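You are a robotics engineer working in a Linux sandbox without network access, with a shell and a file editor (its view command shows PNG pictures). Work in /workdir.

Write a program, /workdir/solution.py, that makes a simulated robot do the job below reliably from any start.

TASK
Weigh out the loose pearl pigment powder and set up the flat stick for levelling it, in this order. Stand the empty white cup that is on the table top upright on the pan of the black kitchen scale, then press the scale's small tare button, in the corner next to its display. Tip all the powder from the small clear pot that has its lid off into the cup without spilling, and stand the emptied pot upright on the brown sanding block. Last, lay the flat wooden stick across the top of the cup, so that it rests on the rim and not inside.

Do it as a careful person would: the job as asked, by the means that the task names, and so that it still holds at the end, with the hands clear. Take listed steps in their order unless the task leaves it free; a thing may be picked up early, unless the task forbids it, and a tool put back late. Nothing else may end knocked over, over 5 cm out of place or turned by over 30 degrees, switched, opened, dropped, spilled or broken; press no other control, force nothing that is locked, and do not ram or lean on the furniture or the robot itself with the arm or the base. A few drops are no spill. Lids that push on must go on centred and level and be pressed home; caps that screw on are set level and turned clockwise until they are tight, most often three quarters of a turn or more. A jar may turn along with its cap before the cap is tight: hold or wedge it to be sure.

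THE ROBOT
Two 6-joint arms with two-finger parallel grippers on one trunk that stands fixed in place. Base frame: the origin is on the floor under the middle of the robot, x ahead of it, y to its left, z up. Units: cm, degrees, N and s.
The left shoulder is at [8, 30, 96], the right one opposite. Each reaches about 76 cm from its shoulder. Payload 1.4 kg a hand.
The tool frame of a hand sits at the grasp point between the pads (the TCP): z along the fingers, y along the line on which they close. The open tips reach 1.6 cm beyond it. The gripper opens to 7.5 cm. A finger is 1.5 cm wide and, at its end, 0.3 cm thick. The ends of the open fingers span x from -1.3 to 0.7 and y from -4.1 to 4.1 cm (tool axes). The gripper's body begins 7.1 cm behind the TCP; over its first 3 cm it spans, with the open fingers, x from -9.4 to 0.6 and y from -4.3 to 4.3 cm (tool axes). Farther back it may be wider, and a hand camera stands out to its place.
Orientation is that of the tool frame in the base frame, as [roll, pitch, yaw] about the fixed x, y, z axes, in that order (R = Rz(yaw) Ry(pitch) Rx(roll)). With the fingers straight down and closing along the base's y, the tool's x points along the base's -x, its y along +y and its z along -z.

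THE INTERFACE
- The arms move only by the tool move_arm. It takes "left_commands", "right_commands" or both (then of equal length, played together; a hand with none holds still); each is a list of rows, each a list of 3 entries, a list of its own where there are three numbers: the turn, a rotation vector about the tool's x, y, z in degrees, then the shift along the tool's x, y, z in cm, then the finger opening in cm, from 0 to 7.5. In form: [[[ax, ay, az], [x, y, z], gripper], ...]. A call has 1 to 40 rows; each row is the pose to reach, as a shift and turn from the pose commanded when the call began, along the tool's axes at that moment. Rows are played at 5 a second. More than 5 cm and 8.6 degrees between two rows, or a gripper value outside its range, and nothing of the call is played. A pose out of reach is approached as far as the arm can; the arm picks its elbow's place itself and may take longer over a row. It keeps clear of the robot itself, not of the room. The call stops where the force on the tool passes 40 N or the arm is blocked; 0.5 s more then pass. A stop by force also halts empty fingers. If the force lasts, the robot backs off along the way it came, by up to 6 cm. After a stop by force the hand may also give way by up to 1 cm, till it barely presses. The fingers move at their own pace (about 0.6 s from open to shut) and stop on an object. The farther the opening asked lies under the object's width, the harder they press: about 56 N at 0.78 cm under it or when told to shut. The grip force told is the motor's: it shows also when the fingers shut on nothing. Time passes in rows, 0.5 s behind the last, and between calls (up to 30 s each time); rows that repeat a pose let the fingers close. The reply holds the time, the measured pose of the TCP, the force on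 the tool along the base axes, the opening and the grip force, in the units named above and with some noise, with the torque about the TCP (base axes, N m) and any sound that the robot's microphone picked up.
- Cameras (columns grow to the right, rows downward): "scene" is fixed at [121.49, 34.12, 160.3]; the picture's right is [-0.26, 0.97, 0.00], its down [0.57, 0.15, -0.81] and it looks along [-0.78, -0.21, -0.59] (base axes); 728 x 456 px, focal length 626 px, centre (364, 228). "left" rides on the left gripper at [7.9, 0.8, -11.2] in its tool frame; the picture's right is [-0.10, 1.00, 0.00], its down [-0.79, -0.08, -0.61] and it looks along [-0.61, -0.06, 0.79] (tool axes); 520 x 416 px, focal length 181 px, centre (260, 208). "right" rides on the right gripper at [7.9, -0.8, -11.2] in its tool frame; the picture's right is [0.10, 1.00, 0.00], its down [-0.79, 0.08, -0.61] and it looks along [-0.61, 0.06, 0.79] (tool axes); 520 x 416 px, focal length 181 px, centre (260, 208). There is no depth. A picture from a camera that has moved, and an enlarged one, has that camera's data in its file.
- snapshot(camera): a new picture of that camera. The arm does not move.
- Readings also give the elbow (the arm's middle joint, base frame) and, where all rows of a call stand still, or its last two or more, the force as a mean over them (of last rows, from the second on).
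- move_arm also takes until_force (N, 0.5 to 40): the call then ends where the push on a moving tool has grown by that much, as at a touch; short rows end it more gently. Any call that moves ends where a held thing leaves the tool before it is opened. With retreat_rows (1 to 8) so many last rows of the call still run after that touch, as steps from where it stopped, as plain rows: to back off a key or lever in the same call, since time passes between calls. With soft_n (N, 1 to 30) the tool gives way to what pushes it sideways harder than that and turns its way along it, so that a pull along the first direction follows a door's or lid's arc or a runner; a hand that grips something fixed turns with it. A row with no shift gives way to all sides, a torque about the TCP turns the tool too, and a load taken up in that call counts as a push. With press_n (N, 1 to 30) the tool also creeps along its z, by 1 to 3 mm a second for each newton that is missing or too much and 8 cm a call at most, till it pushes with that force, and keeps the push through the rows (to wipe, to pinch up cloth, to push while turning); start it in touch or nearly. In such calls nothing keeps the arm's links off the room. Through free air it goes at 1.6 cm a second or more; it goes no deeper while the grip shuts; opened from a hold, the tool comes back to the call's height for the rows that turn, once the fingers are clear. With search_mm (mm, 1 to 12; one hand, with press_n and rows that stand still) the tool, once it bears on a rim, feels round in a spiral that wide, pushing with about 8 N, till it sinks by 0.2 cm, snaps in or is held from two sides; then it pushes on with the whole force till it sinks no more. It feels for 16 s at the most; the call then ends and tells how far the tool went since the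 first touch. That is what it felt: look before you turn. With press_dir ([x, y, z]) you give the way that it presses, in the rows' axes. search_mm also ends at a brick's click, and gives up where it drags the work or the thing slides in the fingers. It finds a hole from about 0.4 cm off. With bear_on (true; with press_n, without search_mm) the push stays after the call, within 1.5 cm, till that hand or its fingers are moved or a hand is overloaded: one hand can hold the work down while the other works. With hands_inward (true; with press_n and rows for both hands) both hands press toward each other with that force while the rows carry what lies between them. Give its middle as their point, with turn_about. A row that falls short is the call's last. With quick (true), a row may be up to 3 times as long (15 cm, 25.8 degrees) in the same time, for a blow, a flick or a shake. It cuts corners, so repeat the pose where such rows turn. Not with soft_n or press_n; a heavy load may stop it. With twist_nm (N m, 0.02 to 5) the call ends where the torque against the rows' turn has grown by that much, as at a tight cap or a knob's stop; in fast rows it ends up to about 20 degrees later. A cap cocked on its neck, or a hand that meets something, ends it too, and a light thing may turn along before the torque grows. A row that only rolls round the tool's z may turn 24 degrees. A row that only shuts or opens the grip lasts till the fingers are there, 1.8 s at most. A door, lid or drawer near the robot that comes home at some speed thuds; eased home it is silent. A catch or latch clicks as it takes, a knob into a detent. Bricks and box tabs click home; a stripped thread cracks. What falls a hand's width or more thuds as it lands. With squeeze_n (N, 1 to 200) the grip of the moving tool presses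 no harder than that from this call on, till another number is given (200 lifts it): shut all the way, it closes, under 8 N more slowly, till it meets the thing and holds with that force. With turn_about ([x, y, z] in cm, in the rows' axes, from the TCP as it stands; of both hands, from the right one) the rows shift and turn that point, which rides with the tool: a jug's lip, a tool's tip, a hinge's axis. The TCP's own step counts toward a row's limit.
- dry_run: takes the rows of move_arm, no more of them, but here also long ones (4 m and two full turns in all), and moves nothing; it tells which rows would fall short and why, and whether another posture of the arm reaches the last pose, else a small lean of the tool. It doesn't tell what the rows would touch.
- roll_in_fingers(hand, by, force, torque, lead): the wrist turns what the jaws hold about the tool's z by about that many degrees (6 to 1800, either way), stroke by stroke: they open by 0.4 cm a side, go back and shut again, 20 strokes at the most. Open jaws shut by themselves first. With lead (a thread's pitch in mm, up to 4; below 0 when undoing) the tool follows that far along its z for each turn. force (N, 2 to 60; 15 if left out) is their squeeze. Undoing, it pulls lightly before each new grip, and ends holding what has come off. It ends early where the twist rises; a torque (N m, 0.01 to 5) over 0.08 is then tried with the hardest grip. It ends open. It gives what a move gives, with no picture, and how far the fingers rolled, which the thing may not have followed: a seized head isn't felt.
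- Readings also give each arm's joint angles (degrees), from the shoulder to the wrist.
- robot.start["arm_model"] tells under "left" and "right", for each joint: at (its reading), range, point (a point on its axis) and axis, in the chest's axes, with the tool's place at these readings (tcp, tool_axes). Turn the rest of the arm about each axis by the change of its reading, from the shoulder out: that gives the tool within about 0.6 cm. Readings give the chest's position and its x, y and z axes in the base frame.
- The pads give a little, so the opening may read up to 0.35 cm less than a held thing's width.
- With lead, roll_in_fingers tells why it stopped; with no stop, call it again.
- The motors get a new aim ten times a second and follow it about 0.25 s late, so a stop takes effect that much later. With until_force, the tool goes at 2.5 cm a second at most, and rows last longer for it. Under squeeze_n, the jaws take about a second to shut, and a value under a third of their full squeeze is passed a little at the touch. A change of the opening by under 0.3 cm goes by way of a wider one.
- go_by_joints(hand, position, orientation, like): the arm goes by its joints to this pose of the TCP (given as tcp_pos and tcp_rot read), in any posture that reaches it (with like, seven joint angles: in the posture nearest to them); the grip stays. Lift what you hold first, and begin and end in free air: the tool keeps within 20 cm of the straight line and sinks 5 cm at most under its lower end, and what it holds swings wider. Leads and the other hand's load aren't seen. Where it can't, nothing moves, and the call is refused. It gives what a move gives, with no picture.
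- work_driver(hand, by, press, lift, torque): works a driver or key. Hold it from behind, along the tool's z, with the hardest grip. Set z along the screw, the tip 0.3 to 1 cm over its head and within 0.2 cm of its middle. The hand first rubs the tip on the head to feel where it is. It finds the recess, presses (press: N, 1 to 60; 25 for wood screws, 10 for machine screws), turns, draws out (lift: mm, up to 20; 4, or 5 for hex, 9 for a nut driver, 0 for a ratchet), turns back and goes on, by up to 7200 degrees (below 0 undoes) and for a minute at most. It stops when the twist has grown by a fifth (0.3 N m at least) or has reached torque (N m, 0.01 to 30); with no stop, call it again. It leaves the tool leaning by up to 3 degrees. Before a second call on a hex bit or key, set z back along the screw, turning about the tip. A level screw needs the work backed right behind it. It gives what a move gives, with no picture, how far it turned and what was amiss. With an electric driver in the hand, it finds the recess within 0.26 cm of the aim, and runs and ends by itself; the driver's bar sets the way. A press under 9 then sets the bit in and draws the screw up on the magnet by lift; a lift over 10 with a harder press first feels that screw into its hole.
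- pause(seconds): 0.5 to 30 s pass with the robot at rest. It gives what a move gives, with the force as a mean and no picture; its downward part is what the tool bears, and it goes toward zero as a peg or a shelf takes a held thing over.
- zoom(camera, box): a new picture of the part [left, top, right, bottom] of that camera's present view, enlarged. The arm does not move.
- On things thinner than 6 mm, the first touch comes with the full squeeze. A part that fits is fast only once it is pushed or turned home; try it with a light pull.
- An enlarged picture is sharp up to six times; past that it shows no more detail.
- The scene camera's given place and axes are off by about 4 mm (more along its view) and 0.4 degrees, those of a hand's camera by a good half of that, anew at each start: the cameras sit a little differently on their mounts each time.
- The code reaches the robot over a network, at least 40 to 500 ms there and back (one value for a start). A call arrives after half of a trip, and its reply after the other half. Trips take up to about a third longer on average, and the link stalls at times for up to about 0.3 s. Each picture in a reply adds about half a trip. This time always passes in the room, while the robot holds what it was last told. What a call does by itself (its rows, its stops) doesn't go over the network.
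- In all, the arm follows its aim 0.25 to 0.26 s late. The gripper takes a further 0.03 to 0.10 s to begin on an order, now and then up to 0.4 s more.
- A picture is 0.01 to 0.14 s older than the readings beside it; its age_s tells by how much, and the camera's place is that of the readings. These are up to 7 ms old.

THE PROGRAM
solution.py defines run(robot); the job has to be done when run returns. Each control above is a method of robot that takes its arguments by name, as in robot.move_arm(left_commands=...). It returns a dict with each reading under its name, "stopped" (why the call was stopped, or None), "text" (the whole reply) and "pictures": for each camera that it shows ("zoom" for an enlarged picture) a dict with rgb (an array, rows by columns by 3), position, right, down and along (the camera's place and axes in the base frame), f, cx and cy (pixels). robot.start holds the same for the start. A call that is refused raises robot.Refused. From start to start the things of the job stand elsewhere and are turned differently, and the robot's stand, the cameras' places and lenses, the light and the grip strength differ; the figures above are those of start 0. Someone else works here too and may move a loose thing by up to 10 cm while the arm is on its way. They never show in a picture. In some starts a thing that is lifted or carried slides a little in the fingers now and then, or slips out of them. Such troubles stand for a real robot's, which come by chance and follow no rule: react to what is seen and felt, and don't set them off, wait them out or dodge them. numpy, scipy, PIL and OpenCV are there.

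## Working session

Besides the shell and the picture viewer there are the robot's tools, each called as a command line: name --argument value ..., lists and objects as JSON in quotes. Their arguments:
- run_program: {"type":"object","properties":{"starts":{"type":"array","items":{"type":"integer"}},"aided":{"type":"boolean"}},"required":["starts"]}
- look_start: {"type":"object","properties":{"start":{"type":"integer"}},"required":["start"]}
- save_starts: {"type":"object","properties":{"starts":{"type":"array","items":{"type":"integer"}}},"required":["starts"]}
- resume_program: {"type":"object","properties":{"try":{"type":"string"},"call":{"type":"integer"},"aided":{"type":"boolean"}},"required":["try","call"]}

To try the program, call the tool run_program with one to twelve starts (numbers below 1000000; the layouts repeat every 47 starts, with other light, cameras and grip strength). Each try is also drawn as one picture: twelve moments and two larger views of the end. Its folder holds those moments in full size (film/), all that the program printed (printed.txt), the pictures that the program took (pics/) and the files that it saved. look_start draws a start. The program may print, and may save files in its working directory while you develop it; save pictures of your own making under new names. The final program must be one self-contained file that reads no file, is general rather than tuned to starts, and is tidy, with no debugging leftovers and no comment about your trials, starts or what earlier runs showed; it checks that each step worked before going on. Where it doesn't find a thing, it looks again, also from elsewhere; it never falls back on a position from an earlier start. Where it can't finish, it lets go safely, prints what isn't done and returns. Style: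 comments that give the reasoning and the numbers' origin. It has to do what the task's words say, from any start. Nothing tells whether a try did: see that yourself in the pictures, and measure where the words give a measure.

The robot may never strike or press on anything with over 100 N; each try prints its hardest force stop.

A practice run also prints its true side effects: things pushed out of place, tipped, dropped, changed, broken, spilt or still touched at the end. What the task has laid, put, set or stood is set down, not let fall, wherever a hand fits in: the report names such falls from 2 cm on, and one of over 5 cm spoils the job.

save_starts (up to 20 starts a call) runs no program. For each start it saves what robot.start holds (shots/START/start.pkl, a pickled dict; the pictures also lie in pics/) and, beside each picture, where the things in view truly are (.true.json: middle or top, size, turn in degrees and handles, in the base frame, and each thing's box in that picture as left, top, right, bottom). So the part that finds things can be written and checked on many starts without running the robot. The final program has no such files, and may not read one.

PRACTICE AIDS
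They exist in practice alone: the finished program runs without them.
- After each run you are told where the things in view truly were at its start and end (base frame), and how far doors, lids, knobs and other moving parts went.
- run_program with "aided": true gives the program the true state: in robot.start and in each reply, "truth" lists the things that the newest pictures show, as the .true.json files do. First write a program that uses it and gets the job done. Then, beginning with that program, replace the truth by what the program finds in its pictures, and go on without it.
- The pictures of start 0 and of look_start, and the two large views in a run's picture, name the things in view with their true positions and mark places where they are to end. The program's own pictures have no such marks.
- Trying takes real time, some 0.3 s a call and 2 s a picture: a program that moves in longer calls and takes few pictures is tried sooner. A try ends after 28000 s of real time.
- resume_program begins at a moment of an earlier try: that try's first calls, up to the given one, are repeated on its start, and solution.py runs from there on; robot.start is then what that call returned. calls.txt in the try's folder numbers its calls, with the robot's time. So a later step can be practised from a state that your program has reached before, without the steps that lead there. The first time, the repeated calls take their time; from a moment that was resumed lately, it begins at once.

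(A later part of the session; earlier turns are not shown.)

```bash
cd /workdir && for s in 89 70; do echo "=== $s"; grep "^cal" runs/029_start$s/log.txt | tail -1 | cut -c1-250;  grep -m1 -A75 "^plan" runs/029_start$s/log.txt | grep -v "^far\|^route\|File\|^    [a-z^~]" | cut -c1-130; done
```

```text
=== 89
cal [22, 35, 25, 43, 23, 40, 55, 41, 32, 32, 40, 37, 45, 43, 18, 33, 38, 31, 15, 11, 14, 11, 13] [1.32 1.43 2.54 2.6  1.31 2.7  1.25 1.82 1.2  3.04 2.99 2.36 2.68 9.06 2.28 1.39 2.85 2.43 1.59 3.42 1.53 1.32 0.85]
plan 33.46927002179075 left of 2
cal [22, 35, 25, 43, 23, 40, 55, 41, 32, 32, 40, 37, 45, 43, 18, 33, 38, 31, 15] [1.08 1.46 2.08 2.23 1.6  2.58 0.95 1.14 1.13 2.1
look cup [74.55  9.3  90.  ] 0.34 outline 0.34 rise 0.21999999999999997
     #17 call 51 t=146 True err [-0.05 -0.3   0.05]
  settled [-0.07  0.01 -0.17] 
look cup [74.55  9.28 90.  ] 0.4 outline 0.4 rise -0.22000000000000003
     #18 call 55 t=150 True err [-0.05 -0.32  0.05]
  settle [-0.07  0.03 -0.39] [-0.04  0.12 -0.07] [14.64 62.82 41.35  1.26 66.29 -6.06] [-2.4, 0.8, 1.2]
  settle [ 0.   -0.08 -0.51] [ 0.45  0.27 -0.15] [14.6 63.7 39.7  2.3 65.8 -6.1] [-10.7, 2.6, -0.9]
  settle [ 0.01 -0.08 -0.4 ] [ 0.04  0.26 -0.19] [14.7 63.5 39.9  2.2 66.3 -6. ] [7.5, -1.1, -0.6]
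  settled [ 0.04  0.09 -0.46] 
    TRUTH cup [75.1  8.7 95. ] [89.6, 100.3] -34.0 6
gap 0.58
    TRUTH cup [74.9  8.8 95.5] [90.1, 100.8] -34.0 6
in hand cup [74.9   8.88 90.21] [ 0.62 -0.15 -0.4 ] [-0.78  1.2  -0.  ] 0.27
     #19 call 62 t=159 err [ 0.2   0.04 -0.54] expected err [-0.29  0.57 -0.14]
left behind False
HINDERED ()
release False 0
    TRUTH cup [74.4  9.  97.5] [92.2, 102.9] -34.0 7
cal [22, 35, 25, 43, 23, 40, 55, 41, 32, 32, 40, 37, 45, 43, 18, 33, 38, 31, 15, 11] [1.2  1.33 2.3  2.17 1.56 2.48 1.04 1.15 1.16
in hand cup [75.19  8.35 92.88] [ 1.3  -0.19  0.64] [-0.33 -8.74 -0.92] 0.4
     #20 call 65 t=164 err [ 0.27 -0.27 -0.03] expected err [-0.08  0.23 -0.61]
release True 0
    TRUTH cup [74.7  9.  97.2] [91.8, 102.6] -34.0 7
  settle [-0.06  0.05  0.84] [-0.06 -0.64  0.26] [14.2 60.4 40.9  3.4 66.  -6.2] [-10.5, 1.8, -1.3]
    TRUTH cup [74.8  9.  96.8] [91.4, 102.2] -34.0 7
  settle [ 0.02 -0.01  0.53] [-0.08 -0.44  0.25] [14.26 60.93 40.4   3.57 66.11 -6.27] [-1.1, 0.5, 0.4]
    TRUTH cup [74.7  9.  95.7] [90.4, 101.0] -34.0 6
  settle [-0.   -0.05 -0.54] [ 0.13  0.44 -0.12] [14.3 61.5 40.9  3.5 66.1 -6.3] [-5.6, 1.1, -0.4]
  settled [ 0.    0.02 -0.39] 
    TRUTH cup [74.7  9.  95.3] [90.0, 100.7] -34.0 7
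  settled [-0.09  0.03  0.25] 
    TRUTH cup [75.3  8.6 94.7] [90.0, 99.5] -39.0 0
plan 33.98507526383095 left of 2
cal [22, 35, 25, 43, 23, 40, 55, 41, 32, 32, 40, 37, 45, 43, 18, 33, 38, 31, 15, 11, 14] [1.09 1.46 2.17 2.35 1.57 2.67 1.06 1.15 
look cup [75.29  8.37 90.  ] 0.34 outline 0.34 rise 0.44000000000000006
     #21 call 75 t=177 True err [-0.01 -0.23  0.05]
    TRUTH cup [75.7  8.5 94.7] [89.9, 99.4] -38.0 0
  settled [ 0.03 -0.01 -0.  ] 
look cup [75.42  8.2  90.  ] 0.35 outline 0.35 rise 0.0
     #22 call 79 t=183 True err [-0.28 -0.3   0.05]
  settled [-0.1   0.15 -0.  ] 
    TRUTH cup [75.7  8.2 94.9] [89.8, 100.1] -34.0 5
gap 0.63
    TRUTH cup [75.4  8.1 94.9] [89.7, 100.1] -35.0 5
in hand cup [76.18  7.   88.51] [ 1.9  -0.15  1.08] [ 0.22 -5.15 -0.48] 0.38
     #23 call 83 t=189 err [ 0.88 -1.03 -1.64] expected err [-0.21  0.07 -2.61]
left behind False
    TRUTH cup [73.9  8.7 94.8] [89.9, 99.8] -37.0 2
    TRUTH cup [73.8  8.7 94.7] [90.0, 99.5] -37.0 0
look cup [73.72  8.4  90.  ] 0.33 outline 0.33 rise -0.44000000000000006
     #24 call 88 t=197 True err [-0.08 -0.3   0.05]
plan 34.82597260567324 left of 1
cal [22, 35, 25, 43, 23, 40, 55, 41, 32, 32, 40, 37, 45, 43, 18, 33, 38, 31, 15, 11, 14, 11] [1.18 1.46 2.33 2.29 1.32 2.67 1.12 1
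look cup [73.97  8.39 90.  ] 0.37 outline 0.37 rise 0.21999999999999997
     #25 call 91 t=202 True err [ 0.17 -0.31  0.05]
  settle [ 0.04  0.03 -0.28] [-0.43  0.02  0.19] [13.1 64.7 37.8  4.  55.5 -8.9] [-5.6, 1.4, 1.1]
  settle [ 0.03 -0.21 -0.02] [ 0.44 -0.18 -0.11] [13.1 65.8 35.1  5.6 54.6 -8.6] [-11.7, 3.2, -1.1]
  settle [ 0.01  0.1  -0.22] [-0.04 -0.52  0.14] [12.9 64.5 38.5  3.  54.8 -8.6] [0.5, 1.6, -1.2]
  settled [ 0.   -0.05 -0.36] 
look cup [73.84  8.36 90.  ] 0.39 outline 0.39 rise 0.21999999999999997
     #26 call 98 t=209 True err [ 0.04 -0.34  0.05]
  settled [ 0.14 -0.03 -0.14] 
    TRUTH cup [74.1  8.1 94.9] [89.7, 100.0] -42.0 4
gap 0.72
=== 70
cal [30, 37, 32, 39, 31, 61, 47, 49, 43, 37, 49, 50, 50, 36, 27, 28, 32, 28] [1.19 1.59 1.87 1.47 1.24 1.82 1.67 1.52 0.77 1.99 1.53 1.22 0.95 1.8  2.11 1.8  1.48 1.42]
plan 34.41984645999649 left of 1
no match left
look cup [77.88 16.06 90.  ] 0.41 outline 0.41 rise 0.0
     #17 call 51 t=152 True err [ 0.88 -0.84  0.05]
  settle [ 0.16 -0.15  0.48] [ 0.5 -0.6 -0.2] [  9.7  64.8  36.3   1.5 100.1   4.1] [3.5, -0.6, 1.7]
  settle [-0.08  0.08 -0.61] [-0.28  0.57  0.02] [  9.69  64.34  38.53   1.01 100.71   4.05] [-13.6, 1.3, -0.9]
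  settle [ 0.01  0.06 -0.33] [-0.15  0.37 -0.01] [  9.67  64.68  37.42   1.56 100.59   4.05] [-11.8, 1.7, -2.9]
  settled [ 0.04 -0.17  0.23] 
look cup [77.95 16.15 90.  ] 0.36 outline 0.36 rise 0.0
     #18 call 58 t=159 True err [ 0.95 -0.75  0.05]
  settled [-0.03 -0.26  0.23] 
    TRUTH cup [78.4 16.6 94.8] [90.0, 99.7] -77.0 1
gap 0.18
    TRUTH cup [78.1 16.7 95.1] [90.2, 100.1] -77.0 2
in hand cup [78.57 16.01 89.97] [ 0.99 -0.07 -0.45] [0.57 2.64 0.  ] 0.38
     #19 call 62 t=166 err [ 0.81 -0.76 -0.4 ] expected err [-0.38 -0.64  0.09]
left behind False
    TRUTH cup [77.3 16.8 96. ] [91.0, 101.0] -77.0 4
    TRUTH cup [77.1 16.9 94.7] [90.0, 99.5] -79.0 0
look cup [77.96 16.13 90.  ] 0.43 outline 0.43 rise 0.0
     #20 call 67 t=175 True err [ 0.86 -0.77  0.05]
Traceback (most recent call last):
<run_path>.Trouble: no arm can both take the cup and bring it where it is to go

END cpu 19.296260603 MB 372
```

```bash
cd /workdir && grep "seek stick" runs/029_start84/log.txt; for s in 48 74; do echo "=== $s"; grep "^plan\|release\|tipped" runs/029_start$s/log.txt; grep -B8 -m1 "Traceback" runs/029_start$s/log.txt | cut -c1-150; done
```

```text
seek stick [(array([78.72, 41.31, 90.  ]), 0.13, np.False_)]
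seek stick [(array([ 52.45,  27.33, 101.8 ]), 0.07, np.False_)]
seek stick [(array([85.57, 45.15, 90.  ]), 0.11, np.False_)]
=== 48
plan 28.097713540337196 left of 4
plan 32.54236349437812 left of 4
release False 0
release False 0
plan 1.0 right of 2
plan -91.13256644756811 right of 3
tipped 170 [-0.21 -0.19  0.52] True
release False 0
release False 0
    TRUTH pot [ 56.2 -28.8 105.2] [102.9, 107.6] -178.0 3
  settled [ 0.02 -0.01  0.04] 
    TRUTH pot [ 56.1 -28.8 104.1] [101.8, 106.4] -178.0 3
  settled [-0.04 -0.01  0.08] 
    TRUTH pot [ 56.1 -28.8 104. ] [101.8, 106.2] -178.0 0
far pot [ 55.72 -28.85 101.8 ] 0.25 near 0.25
look pot [ 55.72 -28.85 101.8 ] 0.25 outline 0.41 rise -0.22000000000000003
     #34 call 126 t=370 True err [-0.38 -0.05  0.  ]
Traceback (most recent call last):
=== 74
plan 26.053790413162716 left of 7
release False 0
release False 0
plan 1.0227745804748012 right of 2
plan -90.71985329263744 right of 5
tipped 170 [-0.31  0.01 -0.01] True
release False 0
release False 0
release False 0
    TRUTH pot [ 53.3 -22.8 105.4] [103.2, 107.7] 17.0 1
  settled [-0.07  0.03  0.14] 
    TRUTH pot [ 53.4 -22.9 104. ] [101.8, 106.3] 17.0 0
  settled [ 0.07  0.09 -0.1 ] 
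far pot [ 52.55 -23.08 101.8 ] 0.35 near 0.35
look pot [ 52.55 -23.08 101.8 ] 0.35 outline 0.43 rise -0.44000000000000006
     #32 call 112 t=279 True err [-0.95 -0.18  0.  ]
Traceback (most recent call last):
```

```bash
cd /workdir; ls; ls dev dev/parts; wc -l dev/parts/*; cat dev/parts/10_geo* dev/parts/20_arm*
```

```text
dev
pics
runs
shots
solution.py
start0
dev:
base.py
build.sh
cal.py
col.py
dl.py
ex2.py
ex3.py
final.sh
force.py
held.py
hooks.py
job_old.py
lag.py
load.py
m0.png
m1.png
m2.png
mock.py
mont.py
note.py
ov.py
parts
parts_v1
parts_v2
parts_v3
parts_v4
parts_v5
pm.py
probe_views.py
reg.py
rep.py
study1.py
study2.py
study3.py
study4.py
t1.py
t10.py
t11.py
t12.py
t13.py
t14.py
t15.py
t16.py
t17.py
t18.py
t19.py
t2.py
t20.py
t21.py
t22.py
t23.py
t24.py
t25.py
t26.py
t27.py
t28.py
t29.py
t3.py
t30.py
t4.py
t5.py
t6.py
t7.py
t8.py
t9.py
tab.py
truthio.py

dev/parts:
10_geo.py
20_arm.py
25_view.py
30_cal.py
35_things.py
37_eyes.py
40_plan.py
42_pour.py
90_job.py
  110 dev/parts/10_geo.py
  215 dev/parts/20_arm.py
  120 dev/parts/25_view.py
  175 dev/parts/30_cal.py
  273 dev/parts/35_things.py
  117 dev/parts/37_eyes.py
  219 dev/parts/40_plan.py
   63 dev/parts/42_pour.py
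  468 dev/parts/90_job.py
 1760 total
"""Weigh out the pigment: cup on the scale, tare, pour, pot on the block, stick across the cup.

Arm          models each arm, so that poses can be tried out before anything moves.
Calibration  corrects the arms' readings and the cameras' places from the paint spots on the bench.
Eyes         finds things by laying their outlines and colours over the pictures.
plan_...     choose the arm, the grip and the way that are in reach and clear of everything.
Job          does the steps, looks before and after each, and repeats one that has not held.

Units are cm, degrees and N. A pose is a 4 x 4 matrix, in the base frame unless said otherwise.
"""

import cv2
import numpy as np
from scipy.optimize import least_squares
from scipy.spatial.distance import cdist
from scipy.spatial.transform import Rotation

BENCH = 90.0  # height of the bench top
FAR = 87.0  # the strip of bench beyond this x is cluttered with tools, so it counts as a wall
UP = np.array([0.0, 0.0, 1.0])


class Trouble(Exception):
    """A step cannot be finished."""


class Lost(Exception):
    """The thing is no longer in the fingers."""


class Hindered(Exception):
    """The thing is still held, but its step has to begin again. The arguments name what is missing."""


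# ---------------------------------------------------------------------------------------------------- geometry
# Most of these take whole arrays of angles or poses, so that thousands of candidates are rated at once.


def turn(vector):
    """Rotation matrices of rotation vectors."""
    vector = np.asarray(vector, float)
    flat = Rotation.from_rotvec(vector.reshape(-1, 3), degrees=True).as_matrix()
    return flat.reshape(vector.shape + (3,))


def about(axis, angle):
    """Rotation matrices about the coordinate axis 0, 1 or 2."""
    return turn(np.multiply.outer(angle, np.eye(3)[axis]))


def turn_of(matrix):
    """Rotation vectors of rotation matrices or poses."""
    return Rotation.from_matrix(matrix[..., :3, :3]).as_rotvec(degrees=True)


def pose(rotation=np.eye(3), place=(0, 0, 0)):
    place = np.asarray(place, float)
    out = np.zeros(np.broadcast_shapes(rotation.shape[:-2], place.shape[:-1]) + (4, 4))
    out[..., :3, :3], out[..., :3, 3], out[..., 3, 3] = rotation, place, 1
    return out


def shifted(frame, by):
    return pose(place=by) @ frame


def nudge(x):
    """The pose made of a small turn x[:3] and a shift x[3:6]."""
    return pose(turn(x[:3]), x[3:6])


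def apply(frame, points):
    """Points (m, 3) of a frame, or of many frames, in the outer axes."""
    return np.asarray(points, float) @ np.swapaxes(frame[..., :3, :3], -1, -2) + frame[..., None, :3, 3]


def heading(angle):
    """The level unit vector at this angle from x."""
    angle = np.radians(angle)
    return np.stack([np.cos(angle), np.sin(angle), 0 * angle], -1)


def bearing(vector):
    return np.degrees(np.arctan2(vector[..., 1], vector[..., 0]))


def wrap(angle):
    return (angle + 180) % 360 - 180


def grid(*axes):
    """All combinations of these values, one a row."""
    return np.stack(np.meshgrid(*axes, indexing="ij"), -1).reshape(-1, len(axes)).astype(float)


def pointing(yaw, pitch, roll=0.0):
    """Tool axes with the fingers `pitch` degrees from straight down, towards `yaw`."""
    return about(2, yaw) @ about(1, 180 - pitch) @ about(2, roll)


def blend(a, b, n):
    """n poses along the straight line from a (left out) to b."""
    t = np.arange(1, n + 1)[:, None] / n
    return pose(a[:3, :3] @ turn(t * turn_of(np.linalg.inv(a) @ b)), a[:3, 3] + t * (b - a)[:3, 3])


def line(a, b, step=1.0):
    """The straight way from a to b in steps of `step` cm, or three times as many degrees."""
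    size = max(np.linalg.norm((b - a)[:3, 3]), np.linalg.norm(turn_of(np.linalg.inv(a) @ b)) / 3)
    return blend(a, b, int(size / step) + 1)


# -------------------------------------------------------------------------------------------------------- arms

JOINTS = [0, 1, 3, 4, 5, 6]  # of the seven angles in a reading, the third never changes
# Friction keeps each joint about this many degrees behind its command; the loaded shoulder and elbow the most.
SLACK = np.array([0.25, 0.55, 0.45, 0.25, 0.3, 0.3])
MOST_ROWS = 40  # in one call


def hand_balls(gap):
    """The hand as balls (x, y, z, radius) in the tool frame, after the robot's description.

    The fingers are wedges that grow from their tips at z = 1.6 to the body at z = -7.1. Behind them come the
    body, the wrist, and the stalk that carries the camera on the +x side.
    """
    balls = []
    for z, back, thick in [(1.3, -0.6, 0.5), (0.5, -1.2, 0.6), (-0.5, -2.0, 0.9), (-2, -3.2, 1.6),
                           (-3.8, -5.3, 2.4), (-5.8, -9.2, 3.0)]:
        r = thick / 2
        for x in np.linspace(0.7 - r, back + r, int((0.7 - back) / (1.6 * r + 0.3)) + 1):
            balls += [(x, side * (gap / 2 + r), z, r) for side in (-1, 1)]
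    balls += [(x, y, -8.4, 1.7) for x in (-0.9, -4.4, -7.9) for y in (-3, 0, 3)]
    balls += [(-4.4, 0, z, 3.1) for z in (-11, -14, -17)]
    balls += [(x, 0, -12.2, 1.0) for x in (0, 2, 4, 6)]
    balls += [(8.6, y, -12.1, 1.8) for y in (-0.8, 0.8)]
    return np.array(balls)


class Arm:
    """One arm. `q` stands for its six joint readings; poses are true ones, with the calibration applied."""

    def __init__(self, robot, side):
        self.robot, self.side, self.reply = robot, side, robot.start
        self.out = 1 if side == "left" else -1
        self.grip, self.slack = 7.5, np.zeros(6)
        # Set by the calibration: the joints' zero errors, their give under load, and how the arm sits on the
        # trunk and the camera on the hand.
        self.offset, self.sag, self.footing, self.mount = np.zeros(6), np.zeros(6), np.eye(4), np.eye(4)
        self.rise = 0.0  # what is left of the height error, as seen at the place of work
        model, chest = robot.start["arm_model"][side], np.array(robot.start["chest position"])
        self.low, self.high = np.array(model["range"])[JOINTS].T
        self.zero = np.array(model["at"])[JOINTS]
        self.points = np.array(model["point"])[JOINTS] + chest
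        self.axes = np.array(model["axis"])[JOINTS]
        tool = pose(Rotation.from_matrix(np.transpose(model["tool_axes"])).as_matrix(), model["tcp"] + chest)
        # Restate the model for the posture in which all axes lie along the base's; `inverse` builds on that.
        upright = np.array([0, 0, 0, 0, 90.0, 0])
        links = self.links(upright)
        self.tool = links[-1] @ tool
        self.points = np.array([apply(f, [p])[0] for f, p in zip(links, self.points)])
        self.axes = np.round([f[:3, :3] @ a for f, a in zip(links, self.axes)])
        self.zero = upright
        self.base = self.points[0]
        self.wrist = np.array([self.points[5, 0], self.base[1], self.points[4, 2]])

    def links(self, q):
        """How each link has moved from the model's posture."""
        frame, out = np.eye(4), []
        for j, (point, axis) in enumerate(zip(self.points, self.axes)):
            rotation = turn(np.multiply.outer(q[..., j] - self.zero[j], axis))
            frame = frame @ pose(rotation, point - rotation @ point)
            out.append(frame)
        return out

    def forward(self, q):
        """The tool's pose as the robot reads it."""
        return self.links(q)[-1] @ self.tool

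    def inverse(self, frame):
        """(Joint angles for a pose as read, how far the arm is short of its full stretch).

        The first joint swings an upright plane, the next three bend in it (complex numbers here), and the
        last two turn the hand about the wrist point.
        """
        hand = frame @ np.linalg.inv(self.tool)
        wrist = apply(hand, [self.wrist])[..., 0, :] - self.base
        swing = bearing(wrist)
        lean, yaw, roll = Rotation.from_matrix(about(2, -swing) @ hand[..., :3, :3]).as_euler("YXZ").T
        chain = np.diff(np.vstack([self.points[:4], self.wrist]), axis=0)
        foot, upper, fore, last = chain[:, 2] + 1j * chain[:, 0]
        w = wrist[..., 2] + 1j * np.hypot(wrist[..., 0], wrist[..., 1]) - foot - last * np.exp(1j * lean)
        cosine = (abs(w) ** 2 - abs(upper) ** 2 - abs(fore) ** 2) / (2 * abs(upper * fore))
        elbow = np.arccos(np.clip(cosine, -1, 1)) - np.angle(fore / upper)
        shoulder = np.angle(w / (upper + fore * np.exp(1j * elbow)))
        q = np.degrees(np.stack([np.radians(swing) * self.axes[0, 2], shoulder, elbow, lean - shoulder - elbow,
                                 yaw * self.axes[4, 0], roll * self.axes[5, 2]], -1))
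        q[..., 3] = wrap(q[..., 3])
        return q + self.zero, abs(upper) + abs(fore) - abs(w)

    def levers(self, q):
        """The lever of the hand's weight about each joint; a soft joint gives in proportion to it."""
        links = self.links(q)
        centre = apply(links[-1] @ self.tool, [(-4.4, 0, -10)])[..., 0, :]  # middle of the gripper's body
        return np.stack([(np.cross(centre - apply(f, [p])[..., 0, :], -UP) * (f[..., :3, :3] @ a)).sum(-1)
                         for f, p, a in zip(links, self.points, self.axes)], -1)

    def true_pose(self, q):
        return shifted(self.footing @ self.forward(q + self.offset + self.sag * self.levers(q)), self.rise * UP)

    def true_angles(self, frames):
        """As `inverse`, for true poses."""
        return self.inverse(np.linalg.inv(self.footing) @ shifted(frames, -self.rise * UP))

    def readings_for(self, frames):
        q = self.true_angles(frames)[0] - self.offset
        return q - self.sag * self.levers(q)

    def ease(self, frames):
        """Room left to the reach, in cm. 3 degrees to a joint's end count as 1 cm, after a margin of 2."""
        q, spare = self.true_angles(frames)
        q = q - self.offset
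        return np.minimum(spare, (np.minimum(q - self.low, self.high - q).min(-1) - 2) / 3)

    def balls(self, frames, gap):
        """Hand, forearm (8 cm thick) and wrist motors at these tool poses, as (centres, radii)."""
        links = self.footing @ self.links(self.true_angles(frames)[0])
        elbow, knuckle = self.points[2], self.points[3]
        hand = hand_balls(gap)
        parts = [apply(frames, hand[:, :3]),
                 apply(links[2], np.linspace(elbow, knuckle, 5)),
                 apply(links[3], [self.points[4] + (-1.5, 0, 0), self.points[4] + (-0.5, 0, -4.5)])]
        return np.concatenate(parts, -2), np.r_[hand[:, 3], [4.0] * 5, 3.7, 3.7]

    def body(self):
        """The whole arm as it stands, as balls (x, y, z, radius) a little larger than life, to mask it."""
        centres, radii = self.balls(self.now, self.gap)
        elbow, knuckle = centres[-7], centres[-3]
        limbs = np.concatenate([np.linspace(self.base, elbow, 10), np.linspace(elbow, knuckle, 10)])
        return np.c_[np.concatenate([centres, limbs]), np.r_[radii + 0.35, [5.0] * 20]]

    @property
    def q(self):
        """The angles come rounded to 0.1 degrees, so they are reckoned from the finer reading of the tool."""
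        rotation = Rotation.from_euler("xyz", self.reply[self.side + "_tcp_rot"], degrees=True).as_matrix()
        fine = self.inverse(pose(rotation, self.reply[self.side + "_tcp_pos"]))[0]
        rounded = np.array(self.reply[self.side + "_joint angles"])[JOINTS]
        return fine if abs(fine - rounded).max() < 0.3 else rounded

    @property
    def now(self):
        return self.true_pose(self.q)

    @property
    def gap(self):
        return self.reply[self.side + "_finger_gap"]

    def rows(self, joints):
        """The present aim and the poses to command for these joint readings, each led by the friction's slack."""
        here = self.q
        rows = [self.forward(here + self.slack)]
        for goal in joints:
            # Near full stretch a short step of the hand whips the elbow round, which sets a soft arm swinging.
            pace = np.interp(min(here[2], goal[2]), [40, 75], [1.5, 8])
            for q in np.linspace(here, goal, int(abs(goal[2] - here[2]) / pace) + 2)[1:]:
                self.slack = np.clip(self.slack + q - here, -SLACK, SLACK)
                rows.extend(line(rows[-1], self.forward(q + self.slack), 2.7))  # 8.1 degrees; 8.6 are allowed
                here = q
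        return np.array(rows)

    def follow(self, frames):
        return play({self: self.readings_for(np.asarray(frames))})

    def go(self, *goals, step=1.0, within=None):
        """Along straight lines through these poses at `step` cm a row, to `within` cm of the last if given."""
        done = self.follow(np.concatenate([line(a, b, step) for a, b in zip((self.now,) + goals, goals)]))
        return done and (within is None or self.settle(goals[-1], within))

    def settle(self, goal, within):
        """Make up for what the tool has come to rest off its goal; False if stopped.

        Each try adds to the command. Friction swallows under 2 cm in all, so a hand that lags by more is
        bearing on something, and is relieved.
        """
        lags = [(goal - self.now)[:3, 3]]
        while len(lags) <= 3 and np.linalg.norm(lags[-1]) > within:
            note("  settle", -lags[-1], turn_of(np.linalg.inv(goal) @ self.now), self.q, self.reply[self.side + "_wrist_force"])
            if not self.follow([goal]):
                return False
            lags.append((goal - self.now)[:3, 3])
        note("  settled", -lags[-1], "RELIEVED" * bool(np.linalg.norm(sum(lags)) >= 2))
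        return np.linalg.norm(sum(lags)) < 2 or self.go(shifted(self.now, -sum(lags[1:])))

    def fingers(self, opening, rows, squeeze=200, steps=1):
        """Move the fingers in `steps` rows and wait `rows` more for them. A squeeze of 200 N means no limit."""
        openings = list(np.linspace(self.gap, opening, steps + 1)[1:].clip(0, 7.5)) + [opening] * rows
        self.grip = opening
        commands = [[[0, 0, 0], [0, 0, 0], float(g)] for g in openings]
        self.reply = self.robot.move_arm(**{self.side + "_commands": commands}, squeeze_n=squeeze)

    def polar(self, swing, distance, height, pitch, yaw, roll):
        """A tool pose given round the arm's base."""
        place = self.base + distance * heading(swing)
        place[2] = height
        return pose(pointing(swing + yaw, pitch, roll), place)


def play(moves):
    """Play joint readings on one arm or on both; False if the robot stopped short."""
    rows = {arm: arm.rows(joints) for arm, joints in moves.items()}
    count = max(len(r) for r in rows.values())
    for k in range(1, count, MOST_ROWS):
        commands = {}
        for arm, r in rows.items():
            poses = r[np.minimum(np.arange(k - 1, min(k + MOST_ROWS, count)), len(r) - 1)]
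            commands[arm.side + "_commands"] = [[turn_of(s).tolist(), s[:3, 3].tolist(), float(arm.grip)]
                                                for s in np.linalg.inv(poses[0]) @ poses[1:]]
        reply = arm.robot.move_arm(**commands)
        for arm in moves:
            arm.reply = reply
            arm.slack = arm.slack * (not reply["stopped"])  # after a stop the command is the measured pose
        if reply["stopped"]:
            note("stopped", reply["stopped"])
            return False
    return True
```

```bash
cd /workdir; cat dev/parts/40_plan*
```

```text
# ---------------------------------------------------------------------------------------------------- planning
# Plans are ranked by a cost, in which 1 is a small drawback, 10 a near miss and infinity a refusal.


def clearance(points, radii, things, weight=1.0):
    """The least distance, for each set of balls, to the things and the bench."""
    least = np.minimum(points[..., 2] - BENCH, FAR - points[..., 0])
    for thing in things:
        least = np.minimum(least, thing.distance(points))
    return ((least - radii) * weight).min(-1)


def cost_of(arm, ways, gap, things, want=2.0, need=0.4):
    """The cost of each way (..., m, 4, 4) of the tool, by its room in the reach and to the things.

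    The calibrated hand is good to about 0.4 cm, so that much room is needed; room beyond `want` is no gain.
    The fingertips have to go near things and are placed by sight, so they get by with under half of it.
    """
    flat = ways.reshape(-1, 4, 4)
    ease, clear = arm.ease(flat), np.full(len(flat), -9.0)
    if (ease > 0).any():
        points, radii = arm.balls(flat[ease > 0], gap)
        clear[ease > 0] = clearance(points, radii, things, weight=np.where(radii < 0.5, 2.2, 1))
    ease, clear = (a.reshape(ways.shape[:-2]).min(-1) for a in (ease, clear))
    cost = 3 * np.clip(1 - ease, 0, 1) ** 2 + 10 * np.clip((want - clear) / (want - need), 0, 1) ** 2
    return np.where((ease > 0.1) & (clear > need), cost, np.inf)


def cheapest(plans, complaint):
    """The best of these (cost, ...) without its cost."""
    plans = [plan for plan in plans if np.isfinite(plan[0])]
    if not plans:
        raise Trouble(complaint)
    best = min(plans, key=lambda plan: plan[0])
    note("plan", best[0], best[1].side, "of", len(plans))
    return best[1:]


def thinned(arm, joints):
    """Drop the joint steps that move the tool by under 1.5 cm, as each would take a row's time."""
    frames, keep, last = arm.forward(joints), [], arm.forward(arm.q)
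    for k, frame in enumerate(frames):
        if len(line(last, frame, 1.5)) > 1 or k == len(frames) - 1:
            keep.append(k)
            last = frame
    return joints[keep]


def route(arm, goal, things):
    """Joint readings that take the empty hand to a pose: directly if that is clear, else by two waypoints.

    A moving arm trails and cuts corners, so it keeps 3.5 cm off things, except where it begins or ends nearer.
    """
    start, end = arm.q, arm.readings_for(goal)
    random = np.random.default_rng(0)
    thirds, t = np.linspace(start, end, 4), np.linspace(0, 1, 13)[1:, None]
    ends = clearance(*arm.balls(arm.true_pose(np.array([start, end])), arm.grip), things)
    options = []
    for spread in (0, 8, 16, 30):  # degrees by which the waypoints may stray
        keys = np.repeat(thirds[None], 120 if spread else 1, 0)
        vias = (keys[:, 1:3] + spread * random.normal(size=(len(keys), 2, 6))).clip(arm.low + 4, arm.high - 4)
        vias[..., 2] = vias[..., 2].clip(min(50, start[2], end[2]))  # no needless stretching of the elbow
        keys[:, 1:3] = vias
        ways = (keys[:, :-1, None] + t * np.diff(keys, axis=1)[:, :, None]).reshape(len(keys), -1, 6)
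        frames = arm.true_pose(ways.reshape(-1, 6))
        clear = clearance(*arm.balls(frames, arm.grip), things).reshape(len(keys), -1)
        apart = cdist(frames[:, :3, 3], [arm.now[:3, 3], goal[:3, 3]])
        wanted = (ends + 0.15 * apart).min(1).clip(max=3.5).reshape(len(keys), -1)
        lack = (wanted - clear).clip(0).max(1)
        cost = 100 * lack + np.linalg.norm(np.diff(keys, axis=1), axis=2).sum(1) / 3
        options += zip(cost, lack, clear.min(1), ways)
        _, lack, least, way = min(options, key=lambda option: option[0])
        if lack < 0.3:
            break
    note("route", arm.side, np.array([lack, least]), ends)
    if least < min(0.8, ends.min() - 0.2):
        raise Trouble("there is no clear way for the %s arm" % arm.side)
    # Ease into the end and wait there, so that the arm is still for the picture that follows.
    return np.vstack([thinned(arm, way[:-2]), way[-3] + np.outer([0.4, 0.7, 0.9, 1, 1, 1], way[-1] - way[-3])])


class Grip:
    """One manner of holding a thing, in its variants.

    `ways` are tool poses in the thing's frame, from the hold back to a stand-off; `cost` ranks them. `opening`
    is that of the approach, and `held` the span of finger gaps that mean the thing is between the pads. Squeezes
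    of 20 and 25 N hold a few grams very firmly and spare the thin plastic.
    """

    def __init__(self, use):
        back = np.array([0, 1.5, 3, 4.5])[:, None]
        if use == "cup":
            # At 8.8 cm it is wider than the hand opens, so its wall is pinched just under the rim, with the
            # fingers rolled to the wall's slope. A steep hand is best, but only a flat one reaches far. The
            # fingertip's square corner dips in just so far that the rim cuts it in a chord of 4.2 cm, centred
            # on the pinch: a longer one would catch on the curve of the rim and tilt the cup.
            side, pitch = grid([-1, 1], np.arange(30, 81, 2.5)).T
            axes = about(0, -side * 6) @ pointing(0 * pitch, pitch)
            corner = np.outer(side, (0, 3.95, 0)) + 9.5 * UP - 2.1 * heading(2 * pitch)[:, [0, 2, 1]]
            holds, away = pose(axes, corner - axes @ (0.7, 0, 1.6)), back * (-0.4, 0, 1)
            self.cost, self.opening, self.squeeze, self.held = pitch / 4, 3.0, 20, (0.1, 1.8)
        elif use == "pour":
            # Level and low on the pot: a roll of the wrist then tips it, and the fingers are far from its mouth.
            pitch = np.array([90.0, 82, 75])
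            holds = pose(pointing(0 * pitch, pitch), (-0.4, 0, 1.8))
            away = np.array([(0, 0, 0), (-2, 0, 0.5), (-4, 0, 1.5), (-6, 0, 3)])
            self.cost, self.opening, self.squeeze, self.held = 0 * pitch, 7.5, 25, (4.3, 6.0)
        elif use == "pot":
            # Slanting, since the camera under a level hand would hit the bench beside the low block.
            pitch = np.arange(30, 66, 2.5)
            holds, away = pose(pointing(0 * pitch, pitch), (-0.5, 0, 2.3)), back * (-0.7, 0, 1)
            self.cost, self.opening, self.squeeze, self.held = abs(pitch - 50) / 10, 7.5, 25, (4.3, 6.0)
        elif use == "pot on its side":
            # Across the body of a fallen pot, from any slant that lets the hand stand it up afterwards.
            pitch = np.arange(-60, 111, 10.0)
            axes = pointing(0 * pitch, pitch)
            holds, away = pose(axes, 2.0 * UP - 0.3 * axes[:, :, 2]), -1.2 * back * axes[:, None, :, 2]
            self.cost, self.opening, self.squeeze, self.held = abs(pitch - 60) / 60, 7.0, 25, (4.3, 6.0)
        elif use == "pot by its rim":
            # For a pot that stands too close to something for the open hand: the fingertips pinch its neck.
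            side, pitch = grid([-1, 1], np.arange(20, 66, 5)).T
            axes = pointing(0 * pitch, pitch)
            holds = pose(axes, np.outer(side, (0, 2.35, 0)) + (0.2, 0, 3.2) - axes @ (0.7, 0, 1.6))
            away = back * (-0.4, 0, 1)
            self.cost, self.opening, self.squeeze, self.held = pitch / 10, 2.0, 20, (0.05, 1.2)
        else:
            # The stick, by its flats, near an end: that stands out over the tin, and later over the cup's rim.
            # It is too thin to show in the finger gap, so only the pictures tell whether it is held.
            yaw, roll = grid(np.arange(-90, 91, 15), [-90, 90]).T
            holds = pose(pointing(yaw, 90 + 0 * yaw, roll), (-8.3, 0, 0.3))
            away = np.array([0, -1.5, -3.5, -5.5])[:, None] * heading(yaw)[:, None] + np.outer([0, 0, 0.3, 2], UP)
            self.cost, self.opening, self.squeeze, self.held = abs(yaw) / 90, 3.0, 20, (-1, 0.6)
        self.ways = shifted(holds[:, None], away)

    def holds(self, gap):
        return self.held[0] < gap < self.held[1]


def level_under(thing, things):
    """The height of the bench, or of what stands on it, below a thing."""
    return max([BENCH] + [t.top[2] for t in things if t.distance(thing.foot * (1, 1, 0) + t.top[2] * UP) < 1])


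def plan_carry(arm, thing, grip, hold, goal, things):
    """(Cost, tool poses) that lift a held thing and swing it round the arm's base to above `goal`.

    A low way is preferred, so long as the thing keeps 1.3 cm off the others even if it sags 2.2 cm in the grip.
    """
    plans = [(np.inf, None)]
    a, b = thing.frame @ hold, goal @ hold
    n = int(np.linalg.norm((b - a)[:3, 3]) / 1.5 + np.linalg.norm(turn_of(np.linalg.inv(a) @ b)) / 6) + 2
    for rise in (1.8, 3.5, 5.5, 8, 11, 15):
        level = max(level_under(thing, things), goal[2, 3]) + rise
        tops = [shifted(a, (level - thing.foot[2]) * UP), shifted(b, (level - goal[2, 3]) * UP)]
        swings = [bearing(top[:3, 3] - arm.base) for top in tops]
        if thing.lies:  # it is righted on the way up
            tops[0][:3, :3] = about(2, swings[0] - swings[1]) @ b[:3, :3]
        unswung = [pose(about(2, -swing)) @ shifted(top, -arm.base) for top, swing in zip(tops, swings)]
        over = pose(about(2, np.linspace(*swings, n + 1)[1:]), arm.base) @ blend(*unswung, n)
        way = np.concatenate([line(a, tops[0]), over, line(tops[1], shifted(b, 1.5 * UP))])
        cost = cost_of(arm, way[None], np.mean(grip.held), things)[0]
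        if np.isfinite(cost):
            clear, sagged = (clearance(apply(poses @ np.linalg.inv(hold), thing.solid(1.5)), 0, things)
                             for poses in (way, shifted(over, -2.2 * UP)))
            wanted = np.minimum(1.3, 0.4 * cdist(way[:, :3, 3], [a[:3, 3], b[:3, 3]]).min(1))
            cost += rise / 2 + 20 * (wanted - clear).clip(0).max() + 3 * max(0, 1.3 - sagged.min())
            plans.append((cost if clear.min() > -0.2 else np.inf, np.concatenate([line(a, tops[0]), over])))
    return min(plans, key=lambda plan: plan[0])


def plan_put(arm, thing, grip, way, spot, things):
    """(Cost, carry, tool poses from the release back) to stand a held thing on a spot, turned as suits the arm."""
    turns = np.arange(-180, 180, 10)
    goals = pose(about(2, thing.yaw + turns), spot)
    puts = goals[:, None] @ way
    costs = cost_of(arm, puts, grip.opening, things) + abs(turns) / 90
    plans = [(np.inf, None, None)]
    for k in np.argsort(costs)[:min(4, np.isfinite(costs).sum())]:
        cost, carry = plan_carry(arm, thing, grip, way[0], goals[k], things)
        plans.append((costs[k] + cost, carry, puts[k]))
    return min(plans, key=lambda plan: plan[0])


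def plan_take(arms, thing, uses, things, then):
    """(Arm, the thing as turned for the grip, grip, way) for the first of these uses that works.

    `then` gives the cost of what is to follow. The nearer arm and a hand that points away from it are preferred.
    """
    frames = thing.frame @ pose(about(2, np.arange(-180, 180, 10 if thing.kind in ROUND else 180)))
    plans = []
    for grip in map(Grip, uses):
        picks = frames[:, None, None] @ grip.ways
        for arm in arms:
            reach = thing.foot - arm.base
            costs = cost_of(arm, picks, grip.opening, things) + grip.cost + np.linalg.norm(reach) / 15
            costs += abs(wrap(bearing(picks[..., 0, :3, 2]) - bearing(reach))) / 90
            for j, way in enumerate(grip.ways):
                i = costs[:, j].argmin()
                if np.isfinite(costs[i, j]):
                    turned = Thing(thing.kind, frames[i])
                    plans.append((costs[i, j] + then(arm, turned, grip, way), arm, turned, grip, way))
        if any(np.isfinite(plan[0]) for plan in plans):
            break
    return cheapest(plans, "no arm can both take the %s and bring it where it is to go" % thing.kind)


def plan_press(arms, button, things):
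    """(Arm, tool poses from the touch upward) that set the shut fingertips steeply on the button."""
    plans = []
    for arm in arms:
        aside, pitch = grid(np.arange(-90, 91, 10), np.arange(0, 46, 5)).T
        axes = pointing(bearing(button - arm.base) + aside, pitch)
        touches = pose(axes, button - axes @ (0.2, 0, 1.6))
        ways = shifted(touches[:, None], np.outer([0, 1, 2.5, 4], UP))
        cost = cost_of(arm, ways, 0.0, things, want=1.7, need=1.0) + abs(pitch - 10) / 10 + abs(aside) / 60
        plans.append((cost.min(), arm, ways[cost.argmin()]))
    return cheapest(plans, "no arm can reach the tare button")
```

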